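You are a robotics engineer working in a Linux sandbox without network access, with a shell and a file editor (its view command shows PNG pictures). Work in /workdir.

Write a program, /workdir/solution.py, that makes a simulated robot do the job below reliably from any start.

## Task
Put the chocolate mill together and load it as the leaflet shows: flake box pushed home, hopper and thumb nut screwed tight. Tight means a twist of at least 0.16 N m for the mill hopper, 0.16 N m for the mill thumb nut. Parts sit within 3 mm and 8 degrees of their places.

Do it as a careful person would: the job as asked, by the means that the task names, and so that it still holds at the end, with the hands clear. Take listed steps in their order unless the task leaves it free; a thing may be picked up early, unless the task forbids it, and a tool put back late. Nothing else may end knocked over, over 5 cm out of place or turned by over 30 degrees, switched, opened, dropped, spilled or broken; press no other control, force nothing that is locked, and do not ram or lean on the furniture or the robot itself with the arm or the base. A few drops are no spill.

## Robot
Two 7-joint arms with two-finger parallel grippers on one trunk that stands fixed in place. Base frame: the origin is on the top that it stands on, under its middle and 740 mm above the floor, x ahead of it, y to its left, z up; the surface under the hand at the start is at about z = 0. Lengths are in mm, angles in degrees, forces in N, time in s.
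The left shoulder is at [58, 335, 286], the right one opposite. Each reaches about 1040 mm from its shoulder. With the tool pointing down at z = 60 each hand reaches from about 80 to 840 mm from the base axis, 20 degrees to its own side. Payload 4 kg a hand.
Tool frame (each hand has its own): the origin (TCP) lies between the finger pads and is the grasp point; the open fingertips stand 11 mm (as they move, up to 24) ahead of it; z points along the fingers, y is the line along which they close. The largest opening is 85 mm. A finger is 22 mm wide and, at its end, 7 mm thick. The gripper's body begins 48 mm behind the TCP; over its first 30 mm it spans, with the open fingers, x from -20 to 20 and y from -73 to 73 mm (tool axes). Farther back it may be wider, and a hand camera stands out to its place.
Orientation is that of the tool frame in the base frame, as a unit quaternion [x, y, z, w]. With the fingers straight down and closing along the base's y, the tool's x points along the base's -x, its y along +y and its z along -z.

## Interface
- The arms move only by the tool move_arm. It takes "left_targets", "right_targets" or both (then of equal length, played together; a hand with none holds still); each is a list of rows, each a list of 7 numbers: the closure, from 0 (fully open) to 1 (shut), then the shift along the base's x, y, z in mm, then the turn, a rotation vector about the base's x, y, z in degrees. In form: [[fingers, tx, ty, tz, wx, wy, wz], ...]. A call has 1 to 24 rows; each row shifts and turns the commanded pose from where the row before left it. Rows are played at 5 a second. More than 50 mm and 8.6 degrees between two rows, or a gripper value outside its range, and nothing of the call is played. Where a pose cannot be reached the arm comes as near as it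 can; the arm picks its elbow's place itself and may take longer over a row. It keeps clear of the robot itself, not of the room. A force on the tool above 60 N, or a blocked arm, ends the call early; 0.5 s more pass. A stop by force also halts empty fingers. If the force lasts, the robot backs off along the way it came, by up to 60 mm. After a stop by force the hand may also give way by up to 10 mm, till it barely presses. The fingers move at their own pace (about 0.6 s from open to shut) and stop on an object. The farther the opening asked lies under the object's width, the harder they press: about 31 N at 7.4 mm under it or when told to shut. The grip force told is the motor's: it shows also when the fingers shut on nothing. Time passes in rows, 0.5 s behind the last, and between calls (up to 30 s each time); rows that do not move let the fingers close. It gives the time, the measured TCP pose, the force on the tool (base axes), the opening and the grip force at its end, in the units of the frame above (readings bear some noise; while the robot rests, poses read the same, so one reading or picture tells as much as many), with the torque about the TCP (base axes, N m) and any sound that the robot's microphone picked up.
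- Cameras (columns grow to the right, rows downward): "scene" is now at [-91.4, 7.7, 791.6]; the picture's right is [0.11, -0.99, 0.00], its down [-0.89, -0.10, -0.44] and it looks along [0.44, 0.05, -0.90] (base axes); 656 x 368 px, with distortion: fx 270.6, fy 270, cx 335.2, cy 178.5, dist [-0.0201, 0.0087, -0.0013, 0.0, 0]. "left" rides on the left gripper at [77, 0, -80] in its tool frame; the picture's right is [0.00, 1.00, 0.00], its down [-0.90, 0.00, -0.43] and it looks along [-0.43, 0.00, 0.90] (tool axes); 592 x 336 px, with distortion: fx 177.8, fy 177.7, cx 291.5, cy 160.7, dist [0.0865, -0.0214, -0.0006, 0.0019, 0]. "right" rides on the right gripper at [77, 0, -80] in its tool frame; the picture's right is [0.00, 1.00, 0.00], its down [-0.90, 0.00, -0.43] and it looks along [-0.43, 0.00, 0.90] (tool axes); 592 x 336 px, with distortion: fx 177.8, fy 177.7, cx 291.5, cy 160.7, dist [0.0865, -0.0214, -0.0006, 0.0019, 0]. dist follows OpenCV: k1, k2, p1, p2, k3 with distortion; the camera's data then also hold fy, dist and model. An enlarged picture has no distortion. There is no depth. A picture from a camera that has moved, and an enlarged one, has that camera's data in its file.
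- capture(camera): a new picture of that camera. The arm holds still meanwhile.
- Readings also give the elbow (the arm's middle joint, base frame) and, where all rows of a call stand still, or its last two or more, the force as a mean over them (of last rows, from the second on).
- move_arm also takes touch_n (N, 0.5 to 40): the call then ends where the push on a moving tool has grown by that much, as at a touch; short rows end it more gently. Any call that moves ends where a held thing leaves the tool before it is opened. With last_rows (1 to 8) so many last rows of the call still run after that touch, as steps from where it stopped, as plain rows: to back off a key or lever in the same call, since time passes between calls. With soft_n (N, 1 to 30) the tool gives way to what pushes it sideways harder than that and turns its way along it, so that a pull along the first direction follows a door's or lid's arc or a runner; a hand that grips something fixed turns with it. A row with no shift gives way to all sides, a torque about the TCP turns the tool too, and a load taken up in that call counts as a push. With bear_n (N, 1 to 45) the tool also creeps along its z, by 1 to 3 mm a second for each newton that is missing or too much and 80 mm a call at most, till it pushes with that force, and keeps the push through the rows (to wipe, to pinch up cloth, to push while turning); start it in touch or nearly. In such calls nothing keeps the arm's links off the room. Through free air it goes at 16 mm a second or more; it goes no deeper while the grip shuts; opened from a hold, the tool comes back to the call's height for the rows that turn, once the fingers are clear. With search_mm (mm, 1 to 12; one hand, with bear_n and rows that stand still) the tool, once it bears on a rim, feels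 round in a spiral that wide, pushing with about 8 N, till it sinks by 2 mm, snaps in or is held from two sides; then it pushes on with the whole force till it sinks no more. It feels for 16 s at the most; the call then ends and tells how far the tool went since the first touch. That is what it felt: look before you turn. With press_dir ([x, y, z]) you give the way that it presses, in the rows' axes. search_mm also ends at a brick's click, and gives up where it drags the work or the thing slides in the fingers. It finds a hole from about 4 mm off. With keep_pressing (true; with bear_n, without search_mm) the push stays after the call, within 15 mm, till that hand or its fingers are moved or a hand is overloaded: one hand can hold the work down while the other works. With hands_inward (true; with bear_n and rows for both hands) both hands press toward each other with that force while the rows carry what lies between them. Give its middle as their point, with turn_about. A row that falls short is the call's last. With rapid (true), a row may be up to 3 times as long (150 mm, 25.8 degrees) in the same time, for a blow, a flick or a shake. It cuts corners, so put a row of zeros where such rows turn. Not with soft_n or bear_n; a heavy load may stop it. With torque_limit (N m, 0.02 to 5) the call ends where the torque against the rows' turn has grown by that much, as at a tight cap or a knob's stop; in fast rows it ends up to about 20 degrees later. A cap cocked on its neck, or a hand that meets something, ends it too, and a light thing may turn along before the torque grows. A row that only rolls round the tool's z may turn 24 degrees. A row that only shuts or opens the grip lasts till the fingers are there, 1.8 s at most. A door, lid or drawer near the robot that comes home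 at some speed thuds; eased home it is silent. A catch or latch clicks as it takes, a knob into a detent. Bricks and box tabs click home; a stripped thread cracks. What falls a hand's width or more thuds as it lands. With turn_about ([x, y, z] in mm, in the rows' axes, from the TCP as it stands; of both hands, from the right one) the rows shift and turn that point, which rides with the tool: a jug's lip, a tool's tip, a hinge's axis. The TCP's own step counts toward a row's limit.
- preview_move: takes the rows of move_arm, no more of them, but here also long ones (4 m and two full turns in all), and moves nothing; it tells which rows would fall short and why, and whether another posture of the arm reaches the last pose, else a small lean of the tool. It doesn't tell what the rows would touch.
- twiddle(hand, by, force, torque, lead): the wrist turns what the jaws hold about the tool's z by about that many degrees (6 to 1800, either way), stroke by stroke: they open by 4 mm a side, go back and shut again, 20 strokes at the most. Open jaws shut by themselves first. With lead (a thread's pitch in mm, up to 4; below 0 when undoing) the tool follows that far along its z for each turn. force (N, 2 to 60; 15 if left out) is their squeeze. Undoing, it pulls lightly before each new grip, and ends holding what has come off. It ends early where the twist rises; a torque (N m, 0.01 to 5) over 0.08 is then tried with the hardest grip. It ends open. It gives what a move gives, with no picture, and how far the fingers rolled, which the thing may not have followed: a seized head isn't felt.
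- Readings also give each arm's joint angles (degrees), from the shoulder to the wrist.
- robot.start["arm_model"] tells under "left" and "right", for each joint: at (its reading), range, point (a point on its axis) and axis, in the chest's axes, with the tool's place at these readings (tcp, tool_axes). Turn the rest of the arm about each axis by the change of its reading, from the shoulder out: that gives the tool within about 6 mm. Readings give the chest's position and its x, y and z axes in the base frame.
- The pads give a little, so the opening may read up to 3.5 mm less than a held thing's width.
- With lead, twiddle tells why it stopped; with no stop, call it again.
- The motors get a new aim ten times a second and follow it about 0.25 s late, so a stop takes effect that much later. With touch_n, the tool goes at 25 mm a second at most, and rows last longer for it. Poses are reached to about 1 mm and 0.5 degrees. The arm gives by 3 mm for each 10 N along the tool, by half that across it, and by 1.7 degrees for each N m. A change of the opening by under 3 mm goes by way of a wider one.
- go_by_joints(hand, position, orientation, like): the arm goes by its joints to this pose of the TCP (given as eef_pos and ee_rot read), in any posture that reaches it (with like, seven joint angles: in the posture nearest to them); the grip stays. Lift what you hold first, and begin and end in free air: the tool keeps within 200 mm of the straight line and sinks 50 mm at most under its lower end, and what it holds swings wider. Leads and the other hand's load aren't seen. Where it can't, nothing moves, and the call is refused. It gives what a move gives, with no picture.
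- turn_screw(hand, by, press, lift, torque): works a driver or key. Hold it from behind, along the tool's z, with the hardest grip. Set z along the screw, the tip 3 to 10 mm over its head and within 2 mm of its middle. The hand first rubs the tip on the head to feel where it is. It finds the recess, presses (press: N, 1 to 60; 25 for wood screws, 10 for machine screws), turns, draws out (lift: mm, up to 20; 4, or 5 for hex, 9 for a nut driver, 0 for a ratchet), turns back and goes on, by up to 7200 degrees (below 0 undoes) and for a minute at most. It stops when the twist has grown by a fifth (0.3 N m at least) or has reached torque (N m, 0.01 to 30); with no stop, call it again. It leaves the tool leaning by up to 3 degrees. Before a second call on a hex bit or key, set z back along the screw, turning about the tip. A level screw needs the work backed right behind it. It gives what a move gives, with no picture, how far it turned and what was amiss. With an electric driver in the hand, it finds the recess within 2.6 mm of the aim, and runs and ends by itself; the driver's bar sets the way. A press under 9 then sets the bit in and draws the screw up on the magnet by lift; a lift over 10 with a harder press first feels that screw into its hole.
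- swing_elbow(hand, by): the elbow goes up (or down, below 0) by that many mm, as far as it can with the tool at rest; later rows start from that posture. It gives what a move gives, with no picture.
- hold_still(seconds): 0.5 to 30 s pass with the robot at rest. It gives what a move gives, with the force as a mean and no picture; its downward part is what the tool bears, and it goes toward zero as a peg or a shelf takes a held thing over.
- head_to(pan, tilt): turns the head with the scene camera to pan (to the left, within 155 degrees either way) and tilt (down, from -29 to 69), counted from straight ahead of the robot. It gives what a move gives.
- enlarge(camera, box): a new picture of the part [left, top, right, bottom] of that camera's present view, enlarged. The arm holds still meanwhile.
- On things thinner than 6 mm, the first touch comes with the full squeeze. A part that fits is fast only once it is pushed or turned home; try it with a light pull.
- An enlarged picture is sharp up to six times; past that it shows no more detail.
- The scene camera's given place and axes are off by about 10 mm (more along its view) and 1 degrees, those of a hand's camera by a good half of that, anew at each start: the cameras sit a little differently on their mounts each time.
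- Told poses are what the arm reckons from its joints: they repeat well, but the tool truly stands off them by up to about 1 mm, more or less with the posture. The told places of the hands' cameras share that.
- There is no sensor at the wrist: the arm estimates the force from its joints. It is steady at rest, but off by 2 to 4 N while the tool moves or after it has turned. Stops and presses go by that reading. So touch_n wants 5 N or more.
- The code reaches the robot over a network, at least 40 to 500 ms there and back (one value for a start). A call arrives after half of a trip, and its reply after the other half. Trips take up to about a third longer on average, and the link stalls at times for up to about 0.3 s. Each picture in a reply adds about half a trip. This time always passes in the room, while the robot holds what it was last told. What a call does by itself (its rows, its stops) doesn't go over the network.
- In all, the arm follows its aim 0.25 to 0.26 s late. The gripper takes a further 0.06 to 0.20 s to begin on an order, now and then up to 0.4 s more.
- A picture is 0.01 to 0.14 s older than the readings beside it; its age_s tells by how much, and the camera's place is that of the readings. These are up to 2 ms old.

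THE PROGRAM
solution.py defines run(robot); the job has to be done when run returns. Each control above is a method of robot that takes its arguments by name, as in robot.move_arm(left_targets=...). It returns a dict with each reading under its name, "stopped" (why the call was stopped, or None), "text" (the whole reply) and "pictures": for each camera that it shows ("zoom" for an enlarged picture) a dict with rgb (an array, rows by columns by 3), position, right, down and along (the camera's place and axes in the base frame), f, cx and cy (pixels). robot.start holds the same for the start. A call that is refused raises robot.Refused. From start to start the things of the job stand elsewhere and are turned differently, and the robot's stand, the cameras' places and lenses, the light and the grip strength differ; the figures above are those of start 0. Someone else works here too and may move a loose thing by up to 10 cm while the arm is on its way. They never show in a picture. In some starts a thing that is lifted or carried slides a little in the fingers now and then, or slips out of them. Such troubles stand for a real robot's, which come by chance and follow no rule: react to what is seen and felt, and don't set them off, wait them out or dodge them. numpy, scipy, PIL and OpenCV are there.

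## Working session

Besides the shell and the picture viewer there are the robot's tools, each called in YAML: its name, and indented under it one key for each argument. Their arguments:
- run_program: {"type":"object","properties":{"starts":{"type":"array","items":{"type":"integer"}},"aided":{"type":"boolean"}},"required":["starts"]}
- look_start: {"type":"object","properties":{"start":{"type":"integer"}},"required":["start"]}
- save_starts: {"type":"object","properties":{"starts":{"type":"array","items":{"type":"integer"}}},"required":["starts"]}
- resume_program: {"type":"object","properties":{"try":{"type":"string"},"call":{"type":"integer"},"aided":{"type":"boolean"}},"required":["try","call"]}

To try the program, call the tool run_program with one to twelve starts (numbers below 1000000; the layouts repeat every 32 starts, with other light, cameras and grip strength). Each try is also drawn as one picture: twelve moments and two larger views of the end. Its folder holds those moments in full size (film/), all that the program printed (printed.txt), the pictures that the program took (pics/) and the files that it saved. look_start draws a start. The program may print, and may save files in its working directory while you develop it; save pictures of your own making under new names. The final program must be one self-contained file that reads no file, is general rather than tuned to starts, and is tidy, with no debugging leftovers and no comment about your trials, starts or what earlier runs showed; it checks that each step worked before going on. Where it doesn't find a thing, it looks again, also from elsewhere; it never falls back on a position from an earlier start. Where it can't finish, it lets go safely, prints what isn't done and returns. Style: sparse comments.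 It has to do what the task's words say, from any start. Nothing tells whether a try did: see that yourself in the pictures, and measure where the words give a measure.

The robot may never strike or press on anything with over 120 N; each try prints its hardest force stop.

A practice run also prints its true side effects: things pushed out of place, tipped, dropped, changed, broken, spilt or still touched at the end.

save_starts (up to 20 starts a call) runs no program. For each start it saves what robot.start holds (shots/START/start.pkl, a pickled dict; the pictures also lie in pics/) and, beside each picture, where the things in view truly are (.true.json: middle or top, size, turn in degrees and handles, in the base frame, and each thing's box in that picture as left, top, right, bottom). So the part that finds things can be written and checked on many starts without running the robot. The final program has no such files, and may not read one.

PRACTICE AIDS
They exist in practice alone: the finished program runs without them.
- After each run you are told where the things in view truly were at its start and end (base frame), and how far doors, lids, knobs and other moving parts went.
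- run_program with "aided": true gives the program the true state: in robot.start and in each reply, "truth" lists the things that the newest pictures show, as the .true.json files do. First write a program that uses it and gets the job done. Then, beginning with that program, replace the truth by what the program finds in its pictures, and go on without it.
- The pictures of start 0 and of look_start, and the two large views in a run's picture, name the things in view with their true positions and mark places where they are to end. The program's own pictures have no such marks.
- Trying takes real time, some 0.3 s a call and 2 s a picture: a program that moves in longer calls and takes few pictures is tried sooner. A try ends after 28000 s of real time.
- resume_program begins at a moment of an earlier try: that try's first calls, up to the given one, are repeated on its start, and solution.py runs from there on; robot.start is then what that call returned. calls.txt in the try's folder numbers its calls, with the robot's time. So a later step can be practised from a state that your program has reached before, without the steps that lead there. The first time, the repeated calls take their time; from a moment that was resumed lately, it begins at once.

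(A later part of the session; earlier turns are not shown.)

View /workdir/tmp/wheel_montage.png

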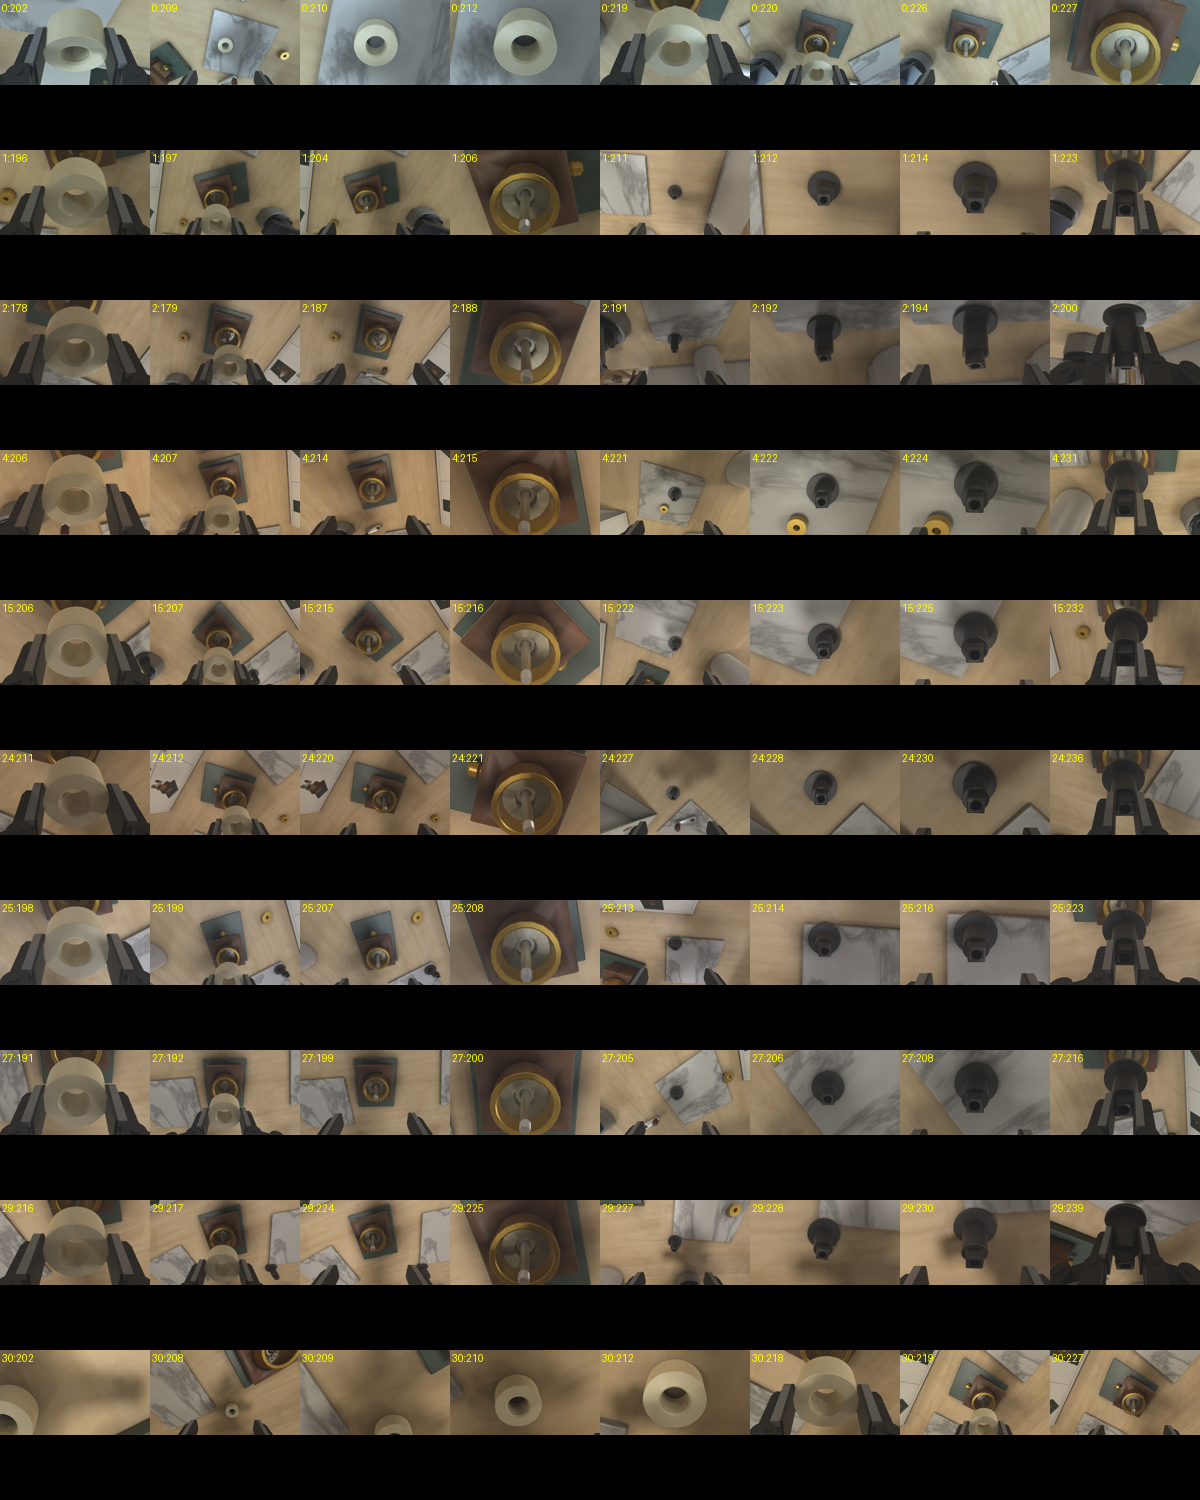

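```bash
cd /workdir && md5sum solution.py && grep -n -A22 -E "def (ease|make_room|shift_base|ease_base)" solution.py | head -60; echo ----; for f in runs/*/printed.txt; do if grep -q -i -E "not done|isn't done" $f; then echo "$f: $(grep -i -E "not done|isn't done" $f | tail -1 | cut -c1-200)"; fi; done | tail -30
```

```text
bf21e889f8cf7d2132f3f739b4ec582c  solution.py
1219:    def ease(self, arm):
1220-        """Takes the short step that keeps the hand clear and gives the arm most room."""
1221-        def room_with(step):
1222-            way = straight(arm.tool, nudged(arm.tool, step), 15)
1223-            return (min(3, *(self.hand_gap(tool, arm.spread, arm.load_points, [arm.load]) for tool in way)),
1224-                    self.arm_gap(arm, follow(arm.shoulder, arm.angles, way[-1]), self.other(arm).bulk()))
1225-
1226-        steps = [*filter(any, itertools.product((0, 25, -25), (0, 25, -25), (25, 0))), -40 * arm.tool[:3, 2]]
1227-        arm.feel(nudged(arm.tool, max(steps, key=room_with)))
1228-
1229-    def travel(self, arm, goal, onward=()):
1230-        """Takes the hand to the goal, in a posture that suits the onward poses too.
1231-
1232-        The arm picks its elbow's place itself, so the rest of the way is checked again after each stretch.
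1233-        """
1234-        if self.arm_gap(arm, arm.angles, self.other(arm).bulk()) < 0:
1235-            self.ease(arm)
1236-        swivels = SWIVELS
1237-        for _ in range(len(SWIVELS) + 3):
1238-            way, angles = self.route(arm, goal, onward, swivels)
1239-            if angles is not None:
1240-                swivels = [swivel for swivel in swivels if length(posture(arm.shoulder, arm.tool, swivel) - angles) > 1]
1241-                with contextlib.suppress(NoWay):
--
1977:    def make_room(self):
1978-        """Eases the base back a little if its drawer faces the robot too closely for a hand."""
1979-        box, base = self.box, self.base
1980-        if self.plan_knob_push(shift(0, -box.slack, 0) @ box.seat) and any(
1981-                any(self.mounting(arm, box, inverse(grip.frame), grip.width))
1982-                for grip in box.grips if grip.drawback < 4 for arm in self.arms):
1983-            return
1984-        lintel, rear = np.array([0, HOUSING_FRONT, HOUSING_TOP - 10.0]), base.shape.skin[base.shape.skin[:, 1] > 20]
1985-        for distance in (38, 22):
1986-            goal = base.frame @ shift(0, distance + 5, 0)
1987-            if self.room.thing_gap(apply(goal, rear), [base]) > 3:
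1988-                arm = self.push(self.plan_push(lintel, lintel + Y * distance, base), 30)
1989-                base.frame = base.frame @ shift(0, distance, 0)
1990-                return self.eyes.measure_base(self.look_down(arm, base) or arm, base)
1991-
1992-    def look_down(self, arm, part, roll=0):
1993-        """Takes a hand above the base, to where its camera sees the part's seat; gives its arm."""
1994-        base = self.base
1995-        if part is self.box:
1996-            way, rolls = heading(-base.frame[:3, 1]), (0, 45, -45, 90, -90)
1997-            points = [(0, -50, 200), (0, -100, 200), (0, -20, 200), (70, -90, 240), (-70, -90, 240)]
1998-        else:
1999-            way, rolls = heading(arm.tool[:3, 0]), (0, 45, -45, 90, -90, 180)
----
```

```bash
cd /workdir && sed -n 2100,2135p solution.py; echo; ls runs | sed 's/_start.*//' | uniq -c | tr '\n' ' '; echo; for f in runs/0[23]*/printed.txt; do if ! grep -q "assembled and loaded" $f; then echo "$f ($(wc -l < $f) lines): $(tail -1 $f | cut -c1-140)"; fi; done | tail -25
```

```text
            self.blame.update(dict.fromkeys(self.using, getattr(trouble, "blame", 1)))
            self.room.elbow_play = 30
            return False

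    def persist(self, name, step):
        return any(self.attempt(name, step) for _ in range(3))

    def install(self, part):
        self.using, self.blame, self.room.elbow_play = [], collections.Counter(), 15
        for _ in range(ATTEMPTS):
            if not part.fitted and self.vain_searches < 3:
                self.attempt(part.name, self.advance, part)
        return part.fitted

    def assemble(self):
        if not self.persist("getting ready", self.get_ready):
            return
        self.attempt("survey", self.look_for, self.parts)
        self.attempt("base", self.make_room)
        for part in self.parts:
            if not self.install(part):
                return

    def stand_back(self):
        for arm in self.arms * 3:
            if arm.load:
                self.attempt(arm.load.name, self.put_away, arm)
        self.persist("standing back", self.park_arms)


def run(robot):
    fitter = Fitter(robot)
    fitter.assemble()
    fitter.stand_back()
    missing = [part.name for part in fitter.parts if not part.fitted]
    print("Not fitted: " + ", ".join(missing) if missing else "The mill is assembled and loaded.")

      1 001       1 003       1 004       1 005       4 006       8 007       2 008       1 009       4 010       1 011       1 012       6 013       6 014       6 015      12 016      12 019      12 020      12 021      12 022      10 023       6 024       2 025       1 032       1 033      12 034      12 035      12 036      12 037      12 038       1 039      12 040      12 041      12 042       8 043 
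runs/020_start71/printed.txt (48 lines): real 1038 cpu 118 began 02:45:00
runs/023_start26/printed.txt (41 lines): Not fitted: press plate, crank, thumb nut
runs/023_start30/printed.txt (7 lines): Not fitted: flake box, grating disc, hopper, chocolate wheel, press plate, crank, thumb nut
runs/024_start26/printed.txt (43 lines): real 543 cpu 56 began 04:36:14
runs/024_start30/printed.txt (8 lines): real 12 cpu 5 began 04:36:14
runs/025_start27/printed.txt (7 lines): again None {'scene': ([248.0, 238.0, 212.0], 0.27)}
runs/025_start30/printed.txt (7 lines): again None {'scene': ([255.0, 255.0, 255.0], 1.0)}
runs/032_start27/printed.txt (3 lines): ['clock: 522.9', 'heard: thud', 'fingers rolled: 160.0', 'strokes: 2', 'stopped: the grip shut on nothing']
runs/033_start26/printed.txt (6 lines): 40 170 -180:125 -150:123 -120:129 -90:136the arm  -60:134 -30:153 0:167 30:151 60:129 90:135 120:124 150:125
runs/034_start1073/printed.txt (23 lines): real 950 cpu 239 began 06:07:09
runs/034_start30/printed.txt (45 lines): real 353 cpu 45 began 06:07:14
runs/035_start2023/printed.txt (44 lines): real 890 cpu 306 began 07:01:38
runs/039_start320004/printed.txt (5 lines): end [200.7  37.8  53.1] [ 0.2 -0.3 -0.5] [([209.0, 157.0, 77.0], -5.0), ([200.0, 84.0, 38.0], -5.0)]
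```

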